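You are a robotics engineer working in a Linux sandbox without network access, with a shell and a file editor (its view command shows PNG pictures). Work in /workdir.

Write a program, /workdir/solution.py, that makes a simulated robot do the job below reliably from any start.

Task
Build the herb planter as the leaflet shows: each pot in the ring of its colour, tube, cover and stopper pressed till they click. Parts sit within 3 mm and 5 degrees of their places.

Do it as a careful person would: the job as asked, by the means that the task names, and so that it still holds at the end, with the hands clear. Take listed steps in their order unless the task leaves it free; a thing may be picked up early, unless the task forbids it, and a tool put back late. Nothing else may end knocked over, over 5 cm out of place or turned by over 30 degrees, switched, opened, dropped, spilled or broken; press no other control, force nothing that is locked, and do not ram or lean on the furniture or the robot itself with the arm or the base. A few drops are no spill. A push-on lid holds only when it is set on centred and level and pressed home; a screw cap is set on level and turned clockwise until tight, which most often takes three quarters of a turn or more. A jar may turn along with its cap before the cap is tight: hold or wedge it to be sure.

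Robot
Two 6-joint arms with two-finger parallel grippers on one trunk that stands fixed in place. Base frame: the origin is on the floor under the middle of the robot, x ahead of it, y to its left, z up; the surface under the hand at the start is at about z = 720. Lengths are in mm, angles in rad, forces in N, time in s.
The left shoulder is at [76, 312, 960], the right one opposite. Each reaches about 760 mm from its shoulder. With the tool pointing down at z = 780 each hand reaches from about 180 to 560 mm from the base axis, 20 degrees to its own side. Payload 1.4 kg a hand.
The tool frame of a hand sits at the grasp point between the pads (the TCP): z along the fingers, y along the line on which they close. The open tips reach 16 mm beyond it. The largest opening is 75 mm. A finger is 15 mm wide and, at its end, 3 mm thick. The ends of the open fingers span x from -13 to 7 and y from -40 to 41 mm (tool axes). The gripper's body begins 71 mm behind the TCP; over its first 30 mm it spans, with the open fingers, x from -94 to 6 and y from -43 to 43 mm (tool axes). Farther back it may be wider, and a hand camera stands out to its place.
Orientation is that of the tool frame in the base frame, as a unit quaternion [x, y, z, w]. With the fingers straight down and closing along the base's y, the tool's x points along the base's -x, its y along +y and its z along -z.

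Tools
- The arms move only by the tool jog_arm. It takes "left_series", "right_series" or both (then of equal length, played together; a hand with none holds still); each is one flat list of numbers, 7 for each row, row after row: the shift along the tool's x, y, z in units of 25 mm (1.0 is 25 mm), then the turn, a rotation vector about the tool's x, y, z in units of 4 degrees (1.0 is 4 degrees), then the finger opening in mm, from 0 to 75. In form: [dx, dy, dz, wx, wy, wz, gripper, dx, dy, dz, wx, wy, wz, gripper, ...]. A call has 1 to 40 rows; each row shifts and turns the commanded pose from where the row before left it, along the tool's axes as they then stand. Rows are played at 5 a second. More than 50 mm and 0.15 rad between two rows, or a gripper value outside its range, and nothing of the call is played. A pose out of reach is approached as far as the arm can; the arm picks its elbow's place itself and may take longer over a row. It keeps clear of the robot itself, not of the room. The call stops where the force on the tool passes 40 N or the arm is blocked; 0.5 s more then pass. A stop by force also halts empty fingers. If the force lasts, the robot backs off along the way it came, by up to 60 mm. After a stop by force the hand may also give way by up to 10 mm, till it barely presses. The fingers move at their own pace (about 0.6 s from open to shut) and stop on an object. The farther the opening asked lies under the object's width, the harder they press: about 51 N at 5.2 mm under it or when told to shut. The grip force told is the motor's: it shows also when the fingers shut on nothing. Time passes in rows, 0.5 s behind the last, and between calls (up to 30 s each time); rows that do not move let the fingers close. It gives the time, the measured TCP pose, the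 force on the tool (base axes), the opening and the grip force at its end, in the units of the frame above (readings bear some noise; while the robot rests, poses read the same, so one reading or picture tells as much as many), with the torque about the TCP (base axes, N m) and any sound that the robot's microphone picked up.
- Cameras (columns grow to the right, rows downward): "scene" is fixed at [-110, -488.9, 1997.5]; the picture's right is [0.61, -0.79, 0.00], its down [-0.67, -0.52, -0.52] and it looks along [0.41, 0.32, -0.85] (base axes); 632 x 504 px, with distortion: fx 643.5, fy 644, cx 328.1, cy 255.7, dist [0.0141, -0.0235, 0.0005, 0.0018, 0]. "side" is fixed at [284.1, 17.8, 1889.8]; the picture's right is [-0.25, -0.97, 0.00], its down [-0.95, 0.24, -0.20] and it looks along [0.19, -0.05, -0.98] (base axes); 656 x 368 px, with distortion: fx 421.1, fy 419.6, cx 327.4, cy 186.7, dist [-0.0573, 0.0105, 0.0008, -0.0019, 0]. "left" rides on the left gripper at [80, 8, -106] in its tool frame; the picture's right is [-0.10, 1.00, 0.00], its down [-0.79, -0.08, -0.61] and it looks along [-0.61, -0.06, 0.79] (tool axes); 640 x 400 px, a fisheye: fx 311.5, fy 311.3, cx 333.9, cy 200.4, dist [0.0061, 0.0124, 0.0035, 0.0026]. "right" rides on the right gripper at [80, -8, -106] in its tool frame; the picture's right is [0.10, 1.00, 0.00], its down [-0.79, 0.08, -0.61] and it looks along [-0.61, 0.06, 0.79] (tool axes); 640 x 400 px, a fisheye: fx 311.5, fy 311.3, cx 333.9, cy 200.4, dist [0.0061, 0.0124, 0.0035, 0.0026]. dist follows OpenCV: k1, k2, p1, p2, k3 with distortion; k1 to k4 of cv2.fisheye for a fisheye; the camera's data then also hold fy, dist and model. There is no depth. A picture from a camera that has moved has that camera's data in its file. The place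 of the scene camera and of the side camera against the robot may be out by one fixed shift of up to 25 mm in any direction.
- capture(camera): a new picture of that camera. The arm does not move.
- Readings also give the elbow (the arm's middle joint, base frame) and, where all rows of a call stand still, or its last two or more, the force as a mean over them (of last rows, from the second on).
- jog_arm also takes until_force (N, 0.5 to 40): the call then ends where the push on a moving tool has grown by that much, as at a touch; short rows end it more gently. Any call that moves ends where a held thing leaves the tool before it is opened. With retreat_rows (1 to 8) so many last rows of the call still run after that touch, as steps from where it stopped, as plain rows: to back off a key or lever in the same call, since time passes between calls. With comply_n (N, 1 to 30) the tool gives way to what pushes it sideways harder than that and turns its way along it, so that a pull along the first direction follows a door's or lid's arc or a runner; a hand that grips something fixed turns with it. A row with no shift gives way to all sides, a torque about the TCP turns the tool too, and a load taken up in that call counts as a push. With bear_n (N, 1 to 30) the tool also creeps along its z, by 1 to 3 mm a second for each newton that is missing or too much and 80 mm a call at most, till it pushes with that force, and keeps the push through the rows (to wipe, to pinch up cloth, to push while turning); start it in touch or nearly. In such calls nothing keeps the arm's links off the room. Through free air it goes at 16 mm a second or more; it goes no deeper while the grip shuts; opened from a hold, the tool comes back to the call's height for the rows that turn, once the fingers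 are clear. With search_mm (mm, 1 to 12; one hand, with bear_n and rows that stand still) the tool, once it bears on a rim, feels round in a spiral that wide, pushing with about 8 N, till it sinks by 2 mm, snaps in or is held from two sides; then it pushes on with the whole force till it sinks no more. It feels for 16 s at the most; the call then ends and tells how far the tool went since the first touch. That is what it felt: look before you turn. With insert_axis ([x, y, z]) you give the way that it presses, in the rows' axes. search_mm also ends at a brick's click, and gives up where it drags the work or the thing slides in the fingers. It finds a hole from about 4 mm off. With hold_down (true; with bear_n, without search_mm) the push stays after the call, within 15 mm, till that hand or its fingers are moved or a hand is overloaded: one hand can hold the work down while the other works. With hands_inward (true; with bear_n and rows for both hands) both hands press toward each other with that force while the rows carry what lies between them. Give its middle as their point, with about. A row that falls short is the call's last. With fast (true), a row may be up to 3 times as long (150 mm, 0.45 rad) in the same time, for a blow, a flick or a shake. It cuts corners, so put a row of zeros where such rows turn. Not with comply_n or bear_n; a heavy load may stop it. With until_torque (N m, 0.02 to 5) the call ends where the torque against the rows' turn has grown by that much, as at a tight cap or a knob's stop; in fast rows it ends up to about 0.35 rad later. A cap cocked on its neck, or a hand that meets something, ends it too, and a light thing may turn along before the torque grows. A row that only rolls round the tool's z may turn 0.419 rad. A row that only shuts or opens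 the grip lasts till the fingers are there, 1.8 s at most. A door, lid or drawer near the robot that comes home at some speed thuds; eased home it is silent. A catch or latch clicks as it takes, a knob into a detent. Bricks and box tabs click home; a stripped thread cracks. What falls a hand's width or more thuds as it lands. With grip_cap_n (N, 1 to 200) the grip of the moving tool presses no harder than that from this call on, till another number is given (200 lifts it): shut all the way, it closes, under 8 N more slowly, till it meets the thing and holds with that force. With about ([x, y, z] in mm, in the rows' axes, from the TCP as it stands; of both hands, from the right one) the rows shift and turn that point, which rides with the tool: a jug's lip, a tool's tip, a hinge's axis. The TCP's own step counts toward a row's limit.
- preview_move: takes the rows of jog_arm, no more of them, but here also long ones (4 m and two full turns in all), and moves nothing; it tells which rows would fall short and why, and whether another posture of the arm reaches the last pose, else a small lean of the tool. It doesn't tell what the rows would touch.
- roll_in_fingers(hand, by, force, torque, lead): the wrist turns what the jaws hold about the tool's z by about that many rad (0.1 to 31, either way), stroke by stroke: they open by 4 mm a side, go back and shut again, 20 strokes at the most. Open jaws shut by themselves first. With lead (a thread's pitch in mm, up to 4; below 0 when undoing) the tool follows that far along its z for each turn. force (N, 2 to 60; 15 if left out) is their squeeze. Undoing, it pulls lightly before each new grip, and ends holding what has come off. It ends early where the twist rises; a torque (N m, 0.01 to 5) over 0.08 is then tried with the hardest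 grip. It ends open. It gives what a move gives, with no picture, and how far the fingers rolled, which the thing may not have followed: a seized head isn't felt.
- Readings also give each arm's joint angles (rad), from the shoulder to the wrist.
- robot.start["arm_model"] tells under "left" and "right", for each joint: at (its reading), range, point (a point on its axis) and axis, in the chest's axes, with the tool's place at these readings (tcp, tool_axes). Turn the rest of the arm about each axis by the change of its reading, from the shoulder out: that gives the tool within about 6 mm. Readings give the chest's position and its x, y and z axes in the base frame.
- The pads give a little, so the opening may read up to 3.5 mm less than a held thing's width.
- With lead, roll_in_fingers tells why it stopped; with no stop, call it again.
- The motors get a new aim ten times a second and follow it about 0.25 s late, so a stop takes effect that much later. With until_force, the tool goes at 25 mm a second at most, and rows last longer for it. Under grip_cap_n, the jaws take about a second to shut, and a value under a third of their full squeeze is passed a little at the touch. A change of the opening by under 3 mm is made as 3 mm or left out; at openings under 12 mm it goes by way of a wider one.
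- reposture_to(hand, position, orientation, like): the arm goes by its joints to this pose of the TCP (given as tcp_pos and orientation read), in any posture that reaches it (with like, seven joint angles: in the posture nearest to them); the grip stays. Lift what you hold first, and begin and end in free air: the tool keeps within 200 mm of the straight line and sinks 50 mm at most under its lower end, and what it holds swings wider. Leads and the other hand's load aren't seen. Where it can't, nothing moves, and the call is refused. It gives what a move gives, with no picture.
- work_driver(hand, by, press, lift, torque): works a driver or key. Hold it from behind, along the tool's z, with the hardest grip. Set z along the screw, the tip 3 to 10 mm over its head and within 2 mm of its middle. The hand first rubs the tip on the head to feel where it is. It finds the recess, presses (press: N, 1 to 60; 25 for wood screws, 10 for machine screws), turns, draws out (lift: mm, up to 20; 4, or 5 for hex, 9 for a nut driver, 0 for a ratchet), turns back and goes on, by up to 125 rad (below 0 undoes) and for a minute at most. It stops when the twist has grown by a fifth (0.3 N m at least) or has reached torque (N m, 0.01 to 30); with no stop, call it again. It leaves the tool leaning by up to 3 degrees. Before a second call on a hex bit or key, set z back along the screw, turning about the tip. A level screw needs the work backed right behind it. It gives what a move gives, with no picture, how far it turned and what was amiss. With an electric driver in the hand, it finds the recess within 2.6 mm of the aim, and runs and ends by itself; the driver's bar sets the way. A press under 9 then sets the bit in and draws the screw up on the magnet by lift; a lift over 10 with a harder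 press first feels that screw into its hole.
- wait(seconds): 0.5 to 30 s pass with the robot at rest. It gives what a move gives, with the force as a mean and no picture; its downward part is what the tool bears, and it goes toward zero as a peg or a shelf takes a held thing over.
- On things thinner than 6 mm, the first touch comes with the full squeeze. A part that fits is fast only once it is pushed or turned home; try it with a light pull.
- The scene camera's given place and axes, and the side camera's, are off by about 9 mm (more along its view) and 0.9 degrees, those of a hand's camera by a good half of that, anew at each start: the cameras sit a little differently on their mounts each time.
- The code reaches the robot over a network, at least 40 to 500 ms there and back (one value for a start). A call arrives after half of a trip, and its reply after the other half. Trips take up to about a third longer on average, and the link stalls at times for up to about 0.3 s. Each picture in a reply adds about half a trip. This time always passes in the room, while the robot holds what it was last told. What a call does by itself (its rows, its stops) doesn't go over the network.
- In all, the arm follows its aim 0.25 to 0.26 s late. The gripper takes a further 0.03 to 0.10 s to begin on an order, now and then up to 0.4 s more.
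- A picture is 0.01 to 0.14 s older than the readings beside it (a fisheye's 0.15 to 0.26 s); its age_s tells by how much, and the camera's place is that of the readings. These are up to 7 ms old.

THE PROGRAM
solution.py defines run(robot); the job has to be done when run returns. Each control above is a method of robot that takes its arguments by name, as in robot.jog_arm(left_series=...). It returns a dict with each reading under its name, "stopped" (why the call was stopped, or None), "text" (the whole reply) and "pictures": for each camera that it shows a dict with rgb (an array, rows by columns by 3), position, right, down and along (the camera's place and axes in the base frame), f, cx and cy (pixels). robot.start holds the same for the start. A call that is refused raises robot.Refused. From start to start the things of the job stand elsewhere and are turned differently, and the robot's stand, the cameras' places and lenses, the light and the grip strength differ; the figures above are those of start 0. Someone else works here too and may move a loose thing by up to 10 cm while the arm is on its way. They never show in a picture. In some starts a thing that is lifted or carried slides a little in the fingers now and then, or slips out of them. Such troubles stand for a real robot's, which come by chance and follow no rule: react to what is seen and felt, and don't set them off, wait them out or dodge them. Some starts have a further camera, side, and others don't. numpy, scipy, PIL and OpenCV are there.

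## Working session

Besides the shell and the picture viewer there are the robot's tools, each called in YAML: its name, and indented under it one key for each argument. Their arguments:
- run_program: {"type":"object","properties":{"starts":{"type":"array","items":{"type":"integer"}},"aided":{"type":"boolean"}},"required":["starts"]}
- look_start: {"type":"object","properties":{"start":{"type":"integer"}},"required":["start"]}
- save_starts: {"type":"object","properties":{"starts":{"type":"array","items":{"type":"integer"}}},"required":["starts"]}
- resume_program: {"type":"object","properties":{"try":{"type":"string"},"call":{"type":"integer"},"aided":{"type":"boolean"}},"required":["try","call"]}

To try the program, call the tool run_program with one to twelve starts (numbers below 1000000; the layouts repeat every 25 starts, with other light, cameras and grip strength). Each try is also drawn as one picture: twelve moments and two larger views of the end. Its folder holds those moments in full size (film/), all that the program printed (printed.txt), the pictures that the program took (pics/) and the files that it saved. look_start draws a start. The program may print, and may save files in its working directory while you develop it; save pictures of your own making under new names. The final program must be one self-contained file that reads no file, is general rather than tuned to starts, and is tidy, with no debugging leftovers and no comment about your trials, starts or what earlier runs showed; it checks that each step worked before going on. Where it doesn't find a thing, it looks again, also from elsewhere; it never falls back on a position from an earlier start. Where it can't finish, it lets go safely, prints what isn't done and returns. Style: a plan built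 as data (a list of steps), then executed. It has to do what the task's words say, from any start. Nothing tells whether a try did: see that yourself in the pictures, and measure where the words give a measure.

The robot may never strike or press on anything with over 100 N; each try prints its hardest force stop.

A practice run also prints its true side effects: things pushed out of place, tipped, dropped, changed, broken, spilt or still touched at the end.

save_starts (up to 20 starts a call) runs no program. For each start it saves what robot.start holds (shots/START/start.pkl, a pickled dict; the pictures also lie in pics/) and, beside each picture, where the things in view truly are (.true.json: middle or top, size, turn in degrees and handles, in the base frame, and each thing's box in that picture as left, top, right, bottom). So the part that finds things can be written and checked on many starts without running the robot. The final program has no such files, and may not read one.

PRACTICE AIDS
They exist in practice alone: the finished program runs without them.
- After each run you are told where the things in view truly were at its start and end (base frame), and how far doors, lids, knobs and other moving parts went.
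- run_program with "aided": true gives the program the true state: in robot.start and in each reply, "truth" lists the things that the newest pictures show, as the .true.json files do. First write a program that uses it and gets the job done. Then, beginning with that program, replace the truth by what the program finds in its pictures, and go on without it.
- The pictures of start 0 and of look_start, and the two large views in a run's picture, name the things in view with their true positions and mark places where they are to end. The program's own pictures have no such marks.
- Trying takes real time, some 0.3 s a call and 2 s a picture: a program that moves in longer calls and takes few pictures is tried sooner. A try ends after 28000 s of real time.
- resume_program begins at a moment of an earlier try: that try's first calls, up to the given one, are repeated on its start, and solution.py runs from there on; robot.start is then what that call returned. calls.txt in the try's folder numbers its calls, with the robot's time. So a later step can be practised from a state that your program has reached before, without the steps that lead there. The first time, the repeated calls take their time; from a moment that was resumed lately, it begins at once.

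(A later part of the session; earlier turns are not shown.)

```bash
cd /workdir && cat src/p8_job.py src/p9_run.py
```

```text
# ------------------------------------------------------------------------------------------------- the job

# host, seat: the part's place.  entry: how far above it the part begins to go in.  tips: its points that go in first.
# tight: it has little play there.  clicks: it has to be pressed home.  spare: how far above its seat it may be let go of.
# squeeze: N.  grasps: to put it in with; other_grasps: only to pick it up with.
Part = namedtuple("Part", "host seat entry tips tight clicks spare squeeze grasps other_grasps")
ORIGIN = np.zeros((1, 3))
PARTS = {
    "deck": Part("planter", shift(z=PLANTER_HEIGHT + DECK_THICKNESS - DECK_LIP), DECK_LIP,
                 box((-118, 118), (-51, 51), (-DECK_THICKNESS,)), True, False, 2, 200,
                 wall_grasps([((x, 47, 14), 0, abs(x - 5) / 40) for x in (5, -20, 30)], 14), []),
    "stopper": Part("deck", shift(*STOPPER_HOLE, -9.3), 9.3, ORIGIN, True, True, 0, 200, end_grasps(19.5, 27),
                    side_grasps((15, 27)) + lengthwise_grasps(23)),
    "tube": Part("deck", shift(*TUBE_HOLE, -60), 60, ORIGIN, True, True, 0, 200, end_grasps(70, 32),
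                 side_grasps((35, 26), (22, 26), (46, 26), (10, 26))),
    "float": Part("tube", shift(z=4), 82, ORIGIN, True, False, 7, 200, end_grasps(92.5, 14), side_grasps((20, 17))),
    "cover": Part("tube", shift(z=75), 11, ORIGIN, True, True, 0, 200, end_grasps(33, 34), side_grasps((14, 34), (22, 34))),
    **{colour + " pot": Part("deck", shift(*ring, -42), 42, ORIGIN, False, False, 2, 35, end_grasps(52.5, 54),
                             side_grasps((28, 43.5), (51, 54))) for colour, ring in RINGS.items()},
}
PLANTER_GRASPS = wall_grasps([((x, s * 55, 54), 0, abs(x) / 150) for x in (-70, 0, 70) for s in (1, -1)]
                             + [((s * 122, y, 54), 90, 0.6) for y in (-30, 0, 30) for s in (1, -1)], 6)
HOVER, GUIDING_FORCE, PRESS_FORCE = 20, 12, 30
Misfit = namedtuple("Misfit", "aside up angle")


def things():
    return [
        Body("pot board", board_shape(), ((330, 640), (50, 450)), slack=0.8, fixed=True, floor=TABLE, top=TABLE + 10),
        Body("parts board", board_shape(), ((330, 640), (-600, -150)), slack=0.8, fixed=True, floor=TABLE, top=TABLE + 10),
        Body("planter", planter_shape(), slack=0.7, floor=TABLE),
        Body("cups", cups_shape(), fixed=True),
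        Body("deck", deck_shape()),
        *(Body(colour + " pot", pot_shape(colour), slack=0.4) for colour in RINGS),
        Body("float", float_shape(), slack=0.3),
        Body("cover", cover_shape()),
        Body("tube", tube_shape(), ((250, 760), (-650, -130))),
        Body("stopper", stopper_shape()),
    ]


def between(start, end, count):
    """Poses along a straight slide on the table."""
    angle = wrap(yaw_of(end) - yaw_of(start))
    return np.array([pose(start[:3, 3] + (end - start)[:3, 3] * t, rot(Z * angle * t) @ start[:3, :3])
                     for t in np.linspace(0, 1, count)])


class Job(Hands):
    def __init__(self, robot):
        super().__init__(robot, things())
        self.clicked = set()

    def survey(self):
        scene, pictures = self.scene, []
        for arm in self.arms:
            arm.grip = 75.0
            views = self.sweep(arm, SURVEY)
            if not sum(scene.calibrate(picture) for picture in views):
                raise Trouble(f"the {arm.name} camera does not see its fingers")
            self.driver.restore()
            pictures += views
        self.sketch_boards(pictures)
        loose = [body for body in scene.bodies.values() if not body.fixed]
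        for body in loose:
            self.search(pictures, body, body.area)
        self.sketch_boards(pictures)
        for body in loose:
            if not body.placed:
                self.locate(body)
        fronts = [apply(body.local, body.shape.corners)[:, 0].min() for body in scene.known() if "board" in body.name]
        self.front = max(fronts, default=scene["planter"].local[0, 3] - 215) - 45

    def sketch_boards(self, pictures):
        for name, side in (("pot board", 1), ("parts board", -1)):
            self.scene.sketch([picture for picture in pictures if picture.arm.side == side], self.scene[name])
        self.scene.put(self.scene["cups"], self.scene["parts board"], np.eye(4), 0)
        self.driver.restore()

    # ---- bringing the planter within easy reach

    def berth(self):
        """The best place near the robot to slide the planter to, and the loose things that are in the way there."""
        scene, planter = self.scene, self.scene["planter"]
        start = scene.where(planter)
        others = [body for body in scene.known() if body is not planter and body.parent not in self.arms]
        rim = planter.shape.points[planter.shape.points[:, 2] < 45]
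        options = []
        for yaw, x, y in itertools.product((-90 * DEG, yaw_of(start)), (375, 395, 415, 440), range(-130, 110, 12)):
            goal = pose((x, y, TABLE), rot(Z * yaw))
            if apply(goal, planter.shape.corners)[:, 0].min() > self.front:
                cost = (x - 375) / 50 + abs(y + 10) / 200 + 0.3 * abs(wrap(yaw - yaw_of(start))) + 0.5 * abs(wrap(yaw + 90 * DEG))
                options.append((cost, goal))
        best = (np.inf, None, [])
        for cost, goal in sorted(options, key=lambda option: option[0]):
            if cost > best[0]:
                break
            blockers = []
            for body in others:
                gaps = self.planner.gaps(between(start, goal, 9), rim, [(body.shape, scene.where(body))], False, 50.0)
                if body.fixed:
                    cost += 0.05 * max(0, 15 - gaps[1:].min()) + 100 * (gaps[1:].min() < min(2, gaps[0] - 1))
                elif gaps[1:].min() < min(6, gaps[0] - 1) or gaps[-1] < 6:
                    cost += 3
                    blockers.append(body)
                else:
                    cost += (50 - gaps[-1]) / 60 + 0.05 * max(0, 15 - gaps[1:].min())
            best = min(best, (cost, goal, blockers), key=lambda option: option[0])
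        trace("berth", best[0], start[:3, 3], yaw_of(start) / DEG, best[1][:3, 3], yaw_of(best[1]) / DEG, [b.name for b in best[2]])
        return best[1:]

    def set_aside(self, body, keep_clear):
        """Put a thing down, as it lies, on the nearest free spot that is clear of some further obstacles."""
        self.locate(body)
        start, picks = self.scene.where(body), self.picks(body)[:12]
        for where in itertools.islice(self.free_spots(body, start, apply(start, body.shape.centre), keep_clear), 60):
            for choice in picks:
                if self.place_choices(choice.arm, body, where, 45, [choice.grasp]):
                    self.pick_up(body, choice)
                    self.set_down(choice.arm, body, where)
                    self.locate(body)
                    return
        raise Trouble(f"there is no room to set the {body.name} aside")

    def planter_pick(self, arms, goal):
        """The best way for one of some arms to take the planter and slide it to a goal; or None."""
        planter, options = self.scene["planter"], []
        track = between(self.scene.where(planter), goal, 4)[1:]
        for arm in arms:
            obstacles = self.planner.obstacles(arm, [planter, self.scene["deck"], self.other(arm)])
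            for choice in self.pick_choices(arm, planter, PLANTER_GRASPS):
                rating = self.planner.rate(arm, track @ choice.grasp.tool, 20, obstacles, [backed_off(50)]).min()
                options += [choice._replace(rating=choice.rating + rating)] * int(rating > -np.inf)
        return max(options, key=lambda option: option.rating, default=None)

    def lift_deck_clear(self, goal):
        """Hold the deck out of the way, if the other hand can slide the planter meanwhile."""
        deck = self.scene["deck"]
        self.locate(deck)
        for choice in self.picks(deck):
            if self.planter_pick([self.other(choice.arm)], goal):
                self.pick_up(deck, choice)
                return True
        return False

    def slide_planter(self, choice, goal):
        scene, planter, arm = self.scene, self.scene["planter"], choice.arm
        self.park(self.other(arm))
        self.take(planter, choice, 200)
        try:
            aims = arm.reading_for(between(scene.where(planter), goal, 16)[1:] @ inv(planter.local))
            self.driver.travel(arm, list(aims[joint_margin(aims) > 0]), speed=14, pause=2)
        finally:
            self.driver.rest()
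            now = scene.where(planter)
            scene.lay(planter, pose((*now[:2, 3], TABLE), rot(Z * yaw_of(now))), 8)
            self.release(arm, planter)

    def draw_planter(self):
        scene, planter, deck = self.scene, self.scene["planter"], self.scene["deck"]
        for _ in range(8):
            for body in scene.known():
                if body.parent in self.arms and body is not deck:
                    self.put_down(body.parent)
                if body.misses and not body.parent and body is not planter:
                    self.locate(body)
            self.locate(planter)
            start = scene.where(planter)
            if apply(start, planter.shape.corners)[:, 0].max() < 505 and abs(start[1, 3] + 10) < 140:
                return
            goal, blockers = self.berth()
            way = [(planter.shape, T) for T in between(start, goal, 16)]
            choice = self.planter_pick([arm for arm in self.arms if arm not in self.grasps], goal)
            if blockers:
                if blockers != [deck] or not self.lift_deck_clear(goal):
                    self.set_aside(min(blockers, key=lambda body: body is deck), way)
            elif choice:
                self.slide_planter(choice, goal)
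            elif self.grasps:
                self.put_down(deck.parent, way)
            else:
                raise Trouble("the planter cannot be gripped")
        raise Trouble("the planter does not come near")

    # ---- fetching the parts

    def seat(self, body):
        part = PARTS[body.name]
        return self.scene.where(self.scene[part.host]) @ part.seat

    def misfit(self, body):
        """How far a part's tips are from their places, sideways and upward, and by which angle it is off."""
        off, tips = inv(self.seat(body)) @ self.scene.where(body), PARTS[body.name].tips
        miss = apply(off, tips) - tips
        angle = angle_between(off[:3, 2], Z) if body.round else norm(untwist(off)[3:])
        return Misfit(norm(miss[:, :2]).max(), miss[:, 2].max(), angle)

    def sits(self, body):
        """Whether a part is down in its seat, which then leaves it next to no play sideways."""
        if not body.placed or body.misses:
            return False
        aside, up, angle = self.misfit(body)
        if not body.round:
            return abs(up) < 4.5 and angle < 6 * DEG and aside < 25
        home = body in self.clicked if PARTS[body.name].clicks else up < 3.5
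        return home and max(aside, abs(up)) < 6 and angle < 5 * DEG

    def seatings(self, arm, body, grasps=None):
        """How an arm can put a part in."""
        part = PARTS[body.name]
        return self.place_choices(arm, body, self.seat(body) @ shift(z=part.spare), part.entry + 30 - part.spare, grasps)

    def usable(self, arm, body):
        """The grasps by which an arm can put a part in, each costing the more the less easily it does so."""
        return [grasp._replace(cost=2 - choice.rating) for grasp in PARTS[body.name].grasps
                for choice in self.seatings(arm, body, [grasp])[:1]]

    def pick_up(self, body, choice):
        part = PARTS[body.name]
        self.park(self.other(choice.arm))
        self.take(body, choice, part.squeeze)
        self.lift(choice.arm, 50 + part.entry * (self.misfit(body).aside < 10))
        if not self.check_hold(choice.arm, body):
            self.park(choice.arm)
            self.check_hold(choice.arm, body)

    def picks(self, body, without=()):
        """All the ways in which a free hand can pick a part up, the best first."""
        part = PARTS[body.name]
        return sorted((choice for arm in self.arms if arm not in self.grasps
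                       for choice in self.pick_choices(arm, body, part.other_grasps + part.grasps, without)),
                      key=lambda choice: -choice.rating)

    def best_pick(self, body, without=()):
        """The best way to pick a part up so that it can be put in, at once or after changing hands; or None."""
        usable = {arm: self.usable(arm, body) for arm in self.arms}
        direct = [choice for arm in self.arms for choice in self.pick_choices(arm, body, usable[arm], without)]
        options = sorted(direct, key=lambda choice: -choice.rating)[:1]
        if body.round and not (options and options[0].rating > 0):
            tried = set()
            for choice in self.picks(body, without):
                taker = self.other(choice.arm)
                if len(tried) < (6 if options else 16) and (choice.arm, id(choice.grasp.tool)) not in tried and usable[taker]:
                    tried.add((choice.arm, id(choice.grasp.tool)))
                    found = self.planner.meeting(body, choice.arm, choice.grasp, taker, usable[taker])
                    trace("option", choice.arm.name, round(choice.rating, 2), choice.grasp.tool[:3, 2:].T.ravel(), found and round(found[0], 2))
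                    if found:
                        options.append(choice._replace(rating=choice.rating + found[0] - 5))
        return max(options, key=lambda option: option.rating, default=None)

    def any_pick(self, body, without):
        """A way to pick a part up only to put it down in a better place; or None."""
        part = PARTS[body.name]
        grasps = part.grasps + part.other_grasps + skewed(part.other_grasps)
        grasps += [grasp._replace(opening=grasp.opening - 8, cost=grasp.cost + 1) for grasp in shallower(grasps, 3)]
        for needed in (1, -3):
            picks = [choice for arm in self.arms for choice in
                     self.choices(arm, body, self.scene.where(body), grasps, (backed_off(55), raised(40)), without, needed)]
            if picks:
                return max(picks, key=lambda choice: choice.rating)
        return None

    def fetch(self, body):
        """Pick a part up.  Where there is no other room, the fingers may nudge a part that lies beside it."""
        lying = [other for other in self.scene.known() if other.round and not other.parent and abs(other.local[2, 2]) < 0.5]
        choice = self.best_pick(body) or self.best_pick(body, lying) or self.any_pick(body, lying)
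        if choice is None:
            raise Trouble(f"there is no way to grip the {body.name}")
        trace("fetch", body.name, choice.arm.name, choice.rating, choice.grasp.opening - choice.grasp.width, choice.tool[:3].T.ravel())
        self.pick_up(body, choice)

    # ---- putting the parts in

    def over_seat(self, body, height, like=None):
        """The tool's pose that holds a part at a height over its seat."""
        seat = self.seat(body)
        if body.round:
            seat = spun_like(seat, self.scene.where(body) if like is None else like)
        return seat @ shift(z=height) @ inv(body.local)

    def watch(self, body, lookers):
        """Look at a held part and its host with some cameras."""
        host = self.scene[PARTS[body.name].host]
        self.scene.strain(lookers[0])
        self.check_hold(lookers[0], body, host)
        for arm in lookers[1:]:
            self.observe(arm, body, host)
        base = self.scene["planter" if body.name == "deck" else "deck"]
        if base.misses > 1 and (body.round or self.misfit(body).up > DECK_LIP + 4):
            raise Trouble(f"the {base.name} is not where it was")

    def touch_in(self, arm, body, lookers):
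        """Get a round part started in its seat by light touches, correcting the aim by sight after each miss."""
        part, driver = PARTS[body.name], self.driver
        outward = unit((arm.tool[:3, 3] - link_frames(arm.side, arm.joints)[0][:3, 3]) * [1, 1, 0])
        bias, clicks = 0.0, driver.clicks
        for attempt in range(12):
            spiral = 0.3 * max(0, attempt - 3) * rot(Z * 2.4 * attempt) @ X
            aim = pose(bias * outward + spiral) @ self.over_seat(body, part.entry)
            tip = body.local[:3, 3]
            driver.settle(arm, shift(z=HOVER) @ aim, -Z, tip, 0.8 if part.tight else 1.5, joints=SIDEWAYS_JOINTS)
            driver.plunge(arm, aim, HOVER + 4, 5)
            before = (inv(self.seat(body)) @ self.scene.where(body))[:3, 3] - Z * part.entry
            self.watch(body, lookers)
            trace("peck", body.name, attempt, "bias %.1f" % bias, before, (inv(self.seat(body)) @ self.scene.where(body))[:3, 3] - Z * part.entry,
                  "%.1f" % (self.misfit(body).angle / DEG), driver.reply[arm.name + "_force"])
            drift = (self.scene.where(body)[:3, 3] - apply(aim, tip)) @ outward
            if self.misfit(body).aside < (2.3 if part.tight else 6):
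                driver.push(arm, self.over_seat(body, part.entry - 11))
                self.watch(body, lookers)
                trace("  further", np.array(self.misfit(body)) / [1, 1, DEG] - [0, part.entry, 0], driver.reply[arm.name + "_force"])
                if self.misfit(body).up < part.entry - 4.5 or driver.clicks > clicks:
                    return
            bias = np.clip(bias - 0.5 * (drift + bias), -4, 4)
            self.lift(arm, HOVER)
            if not self.seatings(arm, body):
                raise Trouble(f"the {body.name} has turned in the fingers")
        raise Trouble(f"the {body.name} does not go in")

    def slide_in(self, arm, body, lookers):
        """Dip one corner of the deck into the planter, slide it against the walls and let the other corners down."""
        tips, driver, planter = PARTS[body.name].tips, self.driver, self.scene["planter"]
        for corner in tips[[3, 1, 3, 2, 1, 0]]:
            toward = np.sign(corner) * [1, 1, 0]
            dip = pose(corner) @ pose(R=rot(np.cross(Z, 0.5 * DECK_LIP * toward / np.abs(corner)))) @ pose(-corner)
            inside, against, level = (self.seat(body) @ pose(mm * toward + Z * z) @ tilt @ inv(body.local)
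                                      for mm, z, tilt in ((-7, 0, dip), (8, 0, dip), (8, -5, np.eye(4))))
            driver.settle(arm, shift(z=HOVER) @ inside, -Z, apply(body.local, tips), 1.5, joints=SIDEWAYS_JOINTS)
            driver.plunge(arm, inside, HOVER + 4, 0)
            trace("dipped", (apply(inv(self.seat(body)) @ self.scene.where(body), tips) - tips).ravel())
            driver.straight(arm, inside, against, speed=5)
            driver.straight(arm, against, level, speed=5)
            driver.rest()
            now = self.scene.where(body)
            flat = pose((*now[:2, 3], self.seat(body)[2, 3] - 3), rot(Z * yaw_of(now)))
            driver.push(arm, flat @ inv(body.local), -7 * Z, apply(body.local, 20 * Y))
            self.scene.loosen(planter, planter.freedom(4))
            self.watch(body, lookers)
            trace("level", (apply(inv(self.seat(body)) @ self.scene.where(body), tips) - tips).ravel(), driver.reply[arm.name + "_force"])
            if abs(self.misfit(body).up) < 4.5:
                driver.push(arm, flat @ inv(body.local))
                return
            driver.straight(arm, arm.tool, self.over_seat(body, DECK_LIP + HOVER))
            self.watch(body, lookers)
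        raise Trouble(f"the {body.name} does not go in")

    def drive_home(self, arm, body):
        """Lower a part that has entered its seat, pushing harder where it stops short, till it rests or clicks."""
        part, driver = PARTS[body.name], self.driver
        clicks, force, height = driver.clicks, 0, self.misfit(body).up
        while force <= (PRESS_FORCE if part.clicks and height < 8 else GUIDING_FORCE):
            driver.push(arm, self.over_seat(body, max(height - 16, part.spare - 4)), -force * Z, body.local[:3, 3])
            last, height = height, self.misfit(body).up
            trace("home", body.name, force, np.array(self.misfit(body)) / [1, 1, DEG], driver.reply[arm.name + "_force"])
            if driver.clicks > clicks if part.clicks else height < part.spare + 2:
                break
            force += 6 * (height > last - 2.5)
        if force:
            driver.push(arm, self.over_seat(body, height + 0.15 * force - 2))

    def bring_watcher(self, arm, body):
        """Bring an arm's camera to where it sees the way of a part into its seat; False if there is no such place."""
        part = PARTS[body.name]
        room = [piece for height in (0, part.entry) for piece in self.planner.gripper(self.over_seat(body, height), 75)]
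        if body.round:
            point = apply(self.seat(body), Z * part.entry)
        else:
            point = max(apply(self.seat(body), box((-126, 126), (0,), (-20,))), key=lambda end: arm.side * end[1])
        return self.view(arm, body, [body.parent.tool], 210, point, slant=25, keep_clear=room)

    def insert(self, arm, body, planned):
        scene, part, helper = self.scene, PARTS[body.name], self.other(arm)
        self.park(helper)
        self.move(arm, self.over_seat(body, part.entry + 30, planned @ body.local))
        self.watch(body, [arm])
        lookers = [arm] + [helper] * (part.tight and self.bring_watcher(helper, body))
        self.driver.straight(arm, arm.tool, self.over_seat(body, part.entry + HOVER))
        self.watch(body, lookers)
        if not self.seatings(arm, body):
            raise Trouble(f"the {body.name} has slid in the fingers")
        clicks = self.driver.clicks
        (self.touch_in if body.round else self.slide_in)(arm, body, lookers)
        if body.round and self.driver.clicks == clicks:
            self.drive_home(arm, body)
        self.watch(body, lookers)
        trace("before release", body.name, np.array(self.misfit(body)) / [1, 1, DEG])
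        scene.attach(body, scene[part.host], (1.5, 1.5, 1.5 + part.spare), 60 / body.shape.radius)
        if part.clicks and self.driver.clicks > clicks:
            self.clicked.add(body)
            scene.expect(body, part.seat, ORIGIN[0], 0.2, 0.3)
        elif body.round and not part.clicks and self.misfit(body).up < part.spare + 4:
            scene.put(body, scene[part.host], spun_like(part.seat, body.local), spread(1.2, 1.5))
        self.release(arm, body)
        for looker in lookers:
            self.observe(looker, body, scene[part.host])
        trace("released", body.name, np.array(self.misfit(body)) / [1, 1, DEG])

    def join_deck_and_planter(self):
        """From now on the planter is followed by way of the deck, which shows better."""
        scene, deck, planter = self.scene, self.scene["deck"], self.scene["planter"]
        scene.attach(deck, None, 0, 0)
        scene.put(planter, deck, inv(PARTS["deck"].seat), spread(0.5, 0.2))
        planter.fixed, deck.floor = True, TABLE + PLANTER_HEIGHT - DECK_LIP
        deck.top = deck.floor + DECK_THICKNESS
        scene.expect(deck, pose((*deck.local[:2, 3], deck.top), rot(Z * yaw_of(deck.local))), ORIGIN[0], (50, 50, 0.5), (0.2, 0.2, 20))

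    def fit(self, name):
        """Bring a part to its seat from wherever it is now."""
        body, base = self.scene[name], self.scene["planter" if name == "deck" else "deck"]
        for _ in range(8):
            if base.misses and body.parent is not base:
                self.locate(base)
            if body.parent in self.arms:
                arm = body.parent
                choices = self.seatings(arm, body)
                if body.misses > 1:
                    self.put_down(arm)
                elif choices:
                    self.insert(arm, body, choices[0].tool)
                elif not (body.round and self.hand_over(body, self.usable(self.other(arm), body))):
                    self.put_down(arm)
            elif not self.sits(body):
                self.locate(body)
                if not self.sits(body):
                    self.fetch(body)
            else:
                if name == "deck":
                    self.join_deck_and_planter()
                return
        raise Trouble(f"the {name} does not come to sit")

    def clear_away(self):
        """Put down whatever is still held and take the hands out of the way."""
        for arm in list(self.grasps):
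            self.put_down(arm)
        for arm in self.arms:
            self.park(arm)


# ------------------------------------------------------------------------------------------------- the plan

Step = namedtuple("Step", "title action arguments")
ATTEMPTS = 6
PLAN = [
    Step("find the things", Job.survey, ()),
    Step("draw the planter near", Job.draw_planter, ()),
    Step("lay the deck into the planter", Job.fit, ("deck",)),
    Step("press the stopper in", Job.fit, ("stopper",)),
    Step("press the tube in", Job.fit, ("tube",)),
    Step("stand the float in the tube", Job.fit, ("float",)),
    Step("press the cover on", Job.fit, ("cover",)),
    Step("set the orange pot in its ring", Job.fit, ("orange pot",)),
    Step("set the purple pot in its ring", Job.fit, ("purple pot",)),
    Step("set the yellow pot in its ring", Job.fit, ("yellow pot",)),
]
LAST_STEP = Step("take the hands away", Job.clear_away, ())


def carry_out(job, step):
    """Do a step, trying again after trouble; tells whether it got done."""
    for attempt in range(ATTEMPTS):
        try:
            if attempt:
                job.recover()
            step.action(job, *step.arguments)
            trace("DONE", step.title)
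            return True
        except Exception as trouble:
            trace("TROUBLE", step.title, trouble, "" if isinstance(trouble, Trouble) else _tb.format_exc())
            print(f"{step.title}: {trouble}")
    return False


def run(robot):
    job, steps = Job(robot), list(PLAN)
    while steps and carry_out(job, steps[0]):
        steps.pop(0)
    if not carry_out(job, LAST_STEP):
        steps.append(LAST_STEP)
    print("Not done: " + "; ".join(step.title for step in steps) if steps else "The planter is built.")
```

```bash
cd /workdir && cat src/p4_scene.py
```

```text
# ---------------------------------------------------------------------------------- what is known of the scene

OFFSET_SD, PLAY_SD = 1.4 * DEG, 0.2 * DEG
TRACKED, FOUND, SURE = 0.55, 0.65, 0.8
AREA = (190, 760), (-720, 620)


class Body:
    """A thing whose pose is estimated in its parent's frame (no parent: the base frame; no pose: not found yet).

    It is first looked for in its area.  The slack (mm) is how far its shape may differ from the model.  The floor is
    the height that it stands on, if that is known; the top is the height at which it bears other things, if it does.
    """

    def __init__(self, name, shape, area=AREA, slack=0.2, fixed=False, floor=None, top=None):
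        self.name, self.shape, self.area, self.slack = name, shape, area, slack
        self.fixed, self.floor, self.top = fixed, floor, top
        self.parent = self.local = self.states = None
        self.round, self.misses = isinstance(shape, Lathe), 0

    @property
    def placed(self):
        return self.local is not None and (not isinstance(self.parent, Body) or self.parent.placed)

    def doubt(self, mm, degrees):
        """Covariance of its pose from standard deviations along and about its parent's axes."""
        return spread(mm, degrees, pose(self.shape.centre, self.local[:3, :3].T))

    def freedom(self, mm):
        """Covariance of a shift that it can have made: on the table it stays level, in a hand it may swivel."""
        if self.parent is None:
            return self.doubt((mm, mm, 0.05 * mm), (0.03 * mm, 0.03 * mm, min(1.2, 80 / self.shape.radius) * mm))
        if isinstance(self.parent, Arm):
            return self.doubt((0.6 * mm, 0.1 * mm, 0.6 * mm), (0.3 * mm, 1.2 * mm, 0.3 * mm))
        return self.doubt(0.3 * mm, 0.4 * mm)


class Arm:
    """An arm whose true joint angles are the readings plus a fixed offset plus a play that varies as it moves."""

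    def __init__(self, name):
        self.name, self.side = name, SIDE[name]
        self.camera = Body(name + " camera", None)
        self.error = np.zeros(12)
        self.states = self.joints = self.command = self.opening = self.grip = None

    @property
    def correction(self):
        return self.error[:6] + self.error[6:]

    @property
    def tool(self):
        return forward(self.side, self.joints + self.correction)

    def reading_for(self, T):
        return inverse(self.side, T) - self.correction

    def nominal_mount(self):
        s = self.side
        U, _, V = np.linalg.svd([[-0.098 * s, -0.7866, -0.610], [0.9951, -0.0785 * s, -0.059 * s], [0, -0.613, 0.790]])
        return pose((79.5, 7.65 * s, -106.3), U @ V)


class Scene:
    """One Kalman filter for the arms' errors, the cameras' mounts and the poses of all things."""

    def __init__(self, arms, bodies):
        self.arms, self.bodies = arms, {body.name: body for body in bodies}
        self.posed = bodies + [arm.camera for arm in arms]
        size = 0
        for item in arms + self.posed:
            item.states = slice(size, size + (12 if item in arms else 6))
            size = item.states.stop
        self.P = np.zeros((size, size))
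        for arm in arms:
            self.P[arm.states, arm.states] = np.diag(np.repeat([OFFSET_SD, PLAY_SD], 6) ** 2)
            self.put(arm.camera, arm, arm.nominal_mount(), spread(5, 0.35))

    def __getitem__(self, name):
        return self.bodies[name]

    def known(self):
        return [body for body in self.bodies.values() if body.placed]

    def frame(self, item):
        """Pose of an arm's tool or of a body, and the base-frame twist that each state's error gives it."""
        if item is None or isinstance(item, Arm):
            J = np.zeros((6, len(self.P)))
            if item is not None:
                J[:, item.states] = np.tile(joint_twists(item.side, item.joints + item.correction), 2)
            return (np.eye(4) if item is None else item.tool), J
        T, J = self.frame(item.parent)
        T = T @ item.local
        J[:, item.states] = adjoint(T)
        return T, J

    def where(self, item):
        if item is None or isinstance(item, Arm):
            return np.eye(4) if item is None else item.tool
        return self.where(item.parent) @ item.local

    def relative(self, viewer, item):
        (A, JA), (B, JB) = self.frame(viewer), self.frame(item)
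        return inv(A) @ B, adjoint(inv(B)) @ (JB - JA)

    def put(self, body, parent, local, covariance):
        body.parent, body.local = parent, local
        self.P[body.states, :] = self.P[:, body.states] = 0
        self.P[body.states, body.states] = covariance

    def lay(self, body, where, mm):
        """Note that a body was left on the table at about this pose."""
        self.put(body, None, where, 0)
        self.loosen(body, body.doubt(0.7, 0.3 if body.floor else 2) + body.freedom(mm))

    def attach(self, body, parent, mm, degrees):
        """Keep a body where it is but let it ride on another parent, with some fresh doubt about its pose."""
        body.local, H = self.relative(parent, body)
        body.parent, rows = parent, H @ self.P
        self.P[body.states, :], self.P[:, body.states] = rows, rows.T
        self.P[body.states, body.states] = rows @ H.T
        self.loosen(body, body.doubt(mm, degrees))

    def loosen(self, body, covariance):
        self.P[body.states, body.states] += covariance

    def save(self):
        return self.P.copy(), [(arm.error.copy(), arm.joints) for arm in self.arms], [(b.parent, b.local) for b in self.posed]

    def recall(self, saved):
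        self.P = saved[0].copy()
        for arm, (error, joints) in zip(self.arms, saved[1]):
            arm.error, arm.joints = error.copy(), joints
        for body, (parent, local) in zip(self.posed, saved[2]):
            body.parent, body.local = parent, local

    def follow(self, arm, joints):
        """Take a new joint reading; what was learnt of the play fades as the arm moves."""
        keep = 1.0 if arm.joints is None else np.exp(-np.abs(joints - arm.joints).max() / 0.15)
        play = slice(arm.states.start + 6, arm.states.stop)
        arm.joints = joints
        arm.error[6:] *= keep
        self.P[play, :] *= keep
        self.P[:, play] *= keep
        self.P[play, play] += np.eye(6) * (1 - keep**2) * PLAY_SD**2

    def strain(self, arm):
        """Note that an arm has met or left a load, which changes its play."""
        play = slice(arm.states.start + 6, arm.states.stop)
        self.P[play, play] += np.eye(6) * (0.6 * PLAY_SD) ** 2

    def update(self, H, information, gradient):
        gain = self.P @ H.T @ np.linalg.inv(np.eye(6) + information @ H @ self.P @ H.T)
        change = gain @ gradient
        self.P -= gain @ information @ H @ self.P
        self.P = (self.P + self.P.T) / 2
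        for arm in self.arms:
            arm.error += change[arm.states]
        for body in self.posed:
            if body.local is not None:
                body.local = body.local @ twist(change[body.states])

    def expect(self, body, local, point, mm, degrees):
        """Tell the filter a body's pose in its parent's frame, give or take so much along and about the parent's axes."""
        local = spun_like(local, body.local) if body.round else local
        information = np.linalg.inv(spread(mm, degrees, inv(body.local) @ pose(point)))
        H = np.zeros((6, len(self.P)))
        H[:, body.states] = np.eye(6)
        self.update(H, information, information @ untwist(inv(body.local) @ local))

    def gripper_screens(self, arm, opening, back):
        T = back @ arm.tool
        return [(PALM, T, 2.0)] + [(shape, T @ shift(y=side * opening / 2), 1.2) for side, shape in FINGERS.items()]

    def screens(self, picture, body):
        """All that may hide a body in a picture."""
        back = inv(self.where(picture.arm.camera))
        screens = self.gripper_screens(picture.arm, picture.opening, back)
        for arm in self.arms:
            if arm is not picture.arm:
                screens += self.gripper_screens(arm, arm.opening, back) + [(CAMERA_MOUNT, back @ arm.tool, 0.0)]
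        return screens + [(other.shape, back @ self.where(other), 1.0) for other in self.known()
                          if other is not body and "board" not in other.name]

    def absorb(self, picture, item, shape, fit):
        """Let a fit correct the estimate.  A good fit that is far off means that the thing has shifted."""
        expected, H = self.relative(picture.arm.camera, item)
        gradient = fit.information @ untwist(inv(expected) @ fit.pose) + fit.gradient
        slack = getattr(item, "slack", 0.15) * (1 + 6 * max(0, 0.9 - fit.quality))
        sight = np.r_[shape.centre - inv(fit.pose)[:3, 3], 0, 0, 0] * 0.5 * slack / shape.radius
        misfit = spread(slack, slack / shape.radius / DEG, pose(shape.centre)) + np.outer(sight, sight)
        soften = np.linalg.inv(np.eye(6) + fit.information @ misfit)
        information, gradient = soften @ fit.information, soften @ gradient
        movable = isinstance(item, Body) and not item.fixed and fit.quality > FOUND
        for mm in (0, 2, 5, 12) if movable else (0,):
            extra = item.freedom(mm) if mm else np.zeros((6, 6))
            S = H @ self.P @ H.T + extra
            pull = np.linalg.solve(np.eye(6) + information @ S, gradient)
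            trace("chi", item.name, mm, round(pull @ S @ pull), round(fit.quality, 2))
            if pull @ S @ pull < (14 if movable and mm < 12 else 30):
                if mm:
                    self.loosen(item, extra)
                self.update(H, information, gradient)
                return True
        return False

    def calibrate(self, picture):
        """Find the camera's mount from the open fingers."""
        shape = open_fingers_shape(picture.opening)
        expected, H = self.relative(picture.arm.camera, picture.arm)
        fits = []
        for depth in (0.93, 1.0, 1.07):
            start = picture.slide(shape, pose(expected[:3, 3] * depth, expected[:3, :3]), [], 36)
            fits.append(picture.fit(shape, expected, H @ self.P @ H.T + spread(3, 0.1), [], start))
        best = max(fits, key=lambda fit: fit.quality if fit else 0)
        return best is not None and best.quality > FOUND and self.absorb(picture, picture.arm, shape, best)

    def track(self, picture, body):
        """Refine a body's pose where it is expected.  Gives the fit's quality: 0 if it isn't there, None if unseen."""
        self.follow(picture.arm, picture.joints)
        shape, screens = body.shape, self.screens(picture, body)
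        expected, H = self.relative(picture.arm.camera, body)
        distance = norm(apply(expected, shape.centre))
        edges, seen = picture.visible_edges(shape, expected, screens)
        if len(edges) < 14 or seen < (0.12 if body.parent else 0.25) or distance > 330 + 2 * shape.radius:
            return None
        centred = adjoint(pose(-shape.centre))
        fits = []
        for mm in (1,) if body.fixed else (1, 5):
            S = H @ self.P @ H.T + spread(0.5, 0.3, pose(shape.centre)) + body.freedom(mm)
            window = np.sqrt(np.linalg.eigvalsh((centred @ S @ centred.T)[:3, :3])[-1]) * 2.5 * picture.focal[0] / distance
            fit = picture.fit(shape, expected, S, screens, picture.slide(shape, expected, screens, min(45, window + 3)))
            fits += [fit] if fit else []
            if fit and fit.quality > SURE:
                break
        best = max(fits, key=lambda fit: fit.quality - 0.03 * (fit is not fits[0]), default=None)
        if best and best.quality > TRACKED and self.absorb(picture, body, shape, best):
            return best.quality
        return 0 if seen > 0.45 else None

    def ground(self, points):
        """Height of what is under each point, and how sure that is."""
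        height, doubt = np.full(len(points), TABLE), np.full(len(points), 0.7)
        for body in self.known():
            if body.top:
                local = apply(inv(self.where(body)), points)
                outside = (np.abs(local[:, :2]) - body.shape.corners[:, :2].max(0)).max(1)
                height[outside < 0] = body.top
                doubt[np.abs(outside) < 35] = 4.0
        return height, doubt

    def guesses(self, picture, body, area):
        """Resting poses of a body that suit a picture, as (score, pose), the best first."""
        shape, (colour, key, radius) = body.shape, body.shape.key
        camera = self.where(picture.arm.camera)
        back = inv(camera)
        hidden = picture.hidden_map(self.gripper_screens(picture.arm, picture.opening, back))
        total = cv2.integral(picture.colour_map(COLOUR_INDEX[colour]) * ~hidden)
        step = float(np.clip(shape.radius / 15, 2.5, 8))
        grid = box(np.arange(*area[0], step), np.arange(*area[1], step), (TABLE,))
        grid = grid[norm(grid - camera[:3, 3]) < 480 + shape.radius]
        grid[:, 2] = body.floor or self.ground(grid)[0]
        found = []
        for rest, yaws in shape.rests:
            rest = pose(-apply(rest, key) * [1, 1, 0]) @ rest
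            spots = apply(back, grid + apply(rest, key))
            pixels, half = picture.project(spots), np.maximum(2, radius * picture.focal[0] / norm(spots))
            (u0, v0), (u1, v1) = (np.clip(pixels + s * half[:, None], 0, [picture.width, picture.height]).astype(int).T
                                  for s in (-1, 1))
            share = (total[v1, u1] - total[v0, u1] - total[v1, u0] + total[v0, u0]) / (2 * half) ** 2
            likely = picture.inside(pixels) & (share > 0.08)
            tiles = np.floor(grid[:, :2] / (16 * step)) @ [1, 1000]
            for tile in np.unique(tiles[likely]):
                chosen = np.flatnonzero(likely & (tiles == tile))
                places = grid[chosen[share[chosen] > 0.6 * share[chosen].max()]]
                middle = places.mean(0)
                for yaw in yaws:
                    placed = turn(Z, yaw) @ rest
                    T = back @ pose(middle) @ placed
                    edges = shape.outline(inv(T)[:3, 3])
                    edges = edges[::1 + len(edges) // 56]
                    points = apply(T, edges[:, POINT]) + ((places - middle) @ camera[:3, :3])[:, None]
                    gap = 1.5 + 0.6 * step * picture.focal[0] / norm(apply(T, shape.centre))
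                    score = picture.match(picture.project(points), picture.trace(T, edges)[1], edges[:, COLOUR], gap, hidden)
                    found.append((score.max(), pose(places[score.argmax()]) @ placed))
        distinct = []
        for score, T in sorted(found, key=lambda guess: -guess[0])[:80]:
            probe = apply(T, shape.corners[[0, -1]])
            if score > 0.3 and all(norm(probe - apply(U, shape.corners[[0, -1]])).max() > 5 * step for _, U in distinct):
                distinct.append((score, T))
        return distinct[:5]

    def resting_doubt(self, body, T):
        """Covariance of the pose of a body that was guessed to rest at T."""
        centre = apply(T, body.shape.centre)
        height, tilt = self.ground(centre[None])[1][0], 1.0 if T[2, 2] > 0.99 else 4.0
        if body.floor:
            height, tilt = 0.7, 0.3
        elif body.name == "deck":
            height, tilt = 3.0, 3.0
        return spread((25, 25, max(height, 0.5 * tilt)), (tilt, tilt, 15), inv(T) @ pose(centre))

    def sightings(self, picture, body, area):
        """Fits of a resting body anywhere in a picture, as (merit, guessed pose, picture, fit)."""
        self.follow(picture.arm, picture.joints)
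        camera, J = self.frame(picture.arm.camera)
        screens = self.screens(picture, body)
        for _, T in self.guesses(picture, body, area):
            H = adjoint(inv(T)) @ J
            fit = picture.fit(body.shape, inv(camera) @ T, H @ self.P @ H.T + self.resting_doubt(body, T), screens,
                              reaches=(8, 7, 6, 5, 4, 3, 2, 2))
            if fit and fit.quality > FOUND and fit.seen > 0.3 and self.has_room(body, camera @ fit.pose):
                yield fit.quality * min(1, 0.6 + 0.5 * fit.seen) - norm(fit.pose[:3, 3]) / 4000, T, picture, fit

    def search(self, pictures, body, area=AREA):
        """Look for a body in some pictures and put it where they agree best; False if it is not found."""
        before = self.save()
        body.parent = body.local = None
        found = sorted((s for picture in pictures for s in self.sightings(picture, body, area)), key=lambda s: -s[0])
        best, tried = (0, before), []
        for _, T, picture, fit in found:
            probe = apply(T, [body.shape.centre, body.shape.centre + 40 * Z, body.shape.corners[0]])[:2 + (body.name == "deck")]
            if len(tried) == 5 or any(norm(probe - other).max() < 16 for other in tried):
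                continue
            tried.append(probe)
            self.recall(before)
            self.follow(picture.arm, picture.joints)
            self.put(body, None, T, self.resting_doubt(body, T))
            if self.absorb(picture, body, body.shape, fit):
                marks = [fit.quality] + [self.track(other, body) for other in pictures if other is not picture]
                score = sum(max(mark, 0.35) - TRACKED for mark in marks if mark is not None)
                trace("candidate", body.name, probe[0].round(), T[:3, 2].round(1), round(float(score), 2), [m and round(float(m), 2) for m in marks])
                best = max(best, (score, self.save()), key=lambda option: option[0])
        self.recall(best[1])
        return best[0] > 0

    def sketch(self, pictures, body):
        """Find a big, coarsely known thing without letting it change any other estimate."""
        before = self.save()
        if self.search(pictures, body, body.area):
            where = body.local
            self.recall(before)
            self.put(body, None, where, 0)

    def has_room(self, body, T):
        """False for a sighting inside another thing, which would be that thing mistaken for this one."""
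        centre = apply(T, body.shape.centre)
        return all(other.shape.distance(apply(inv(self.where(other)), centre)) > 0 for other in self.known()
                   if other is not body and isinstance(other.shape, Lathe))
```

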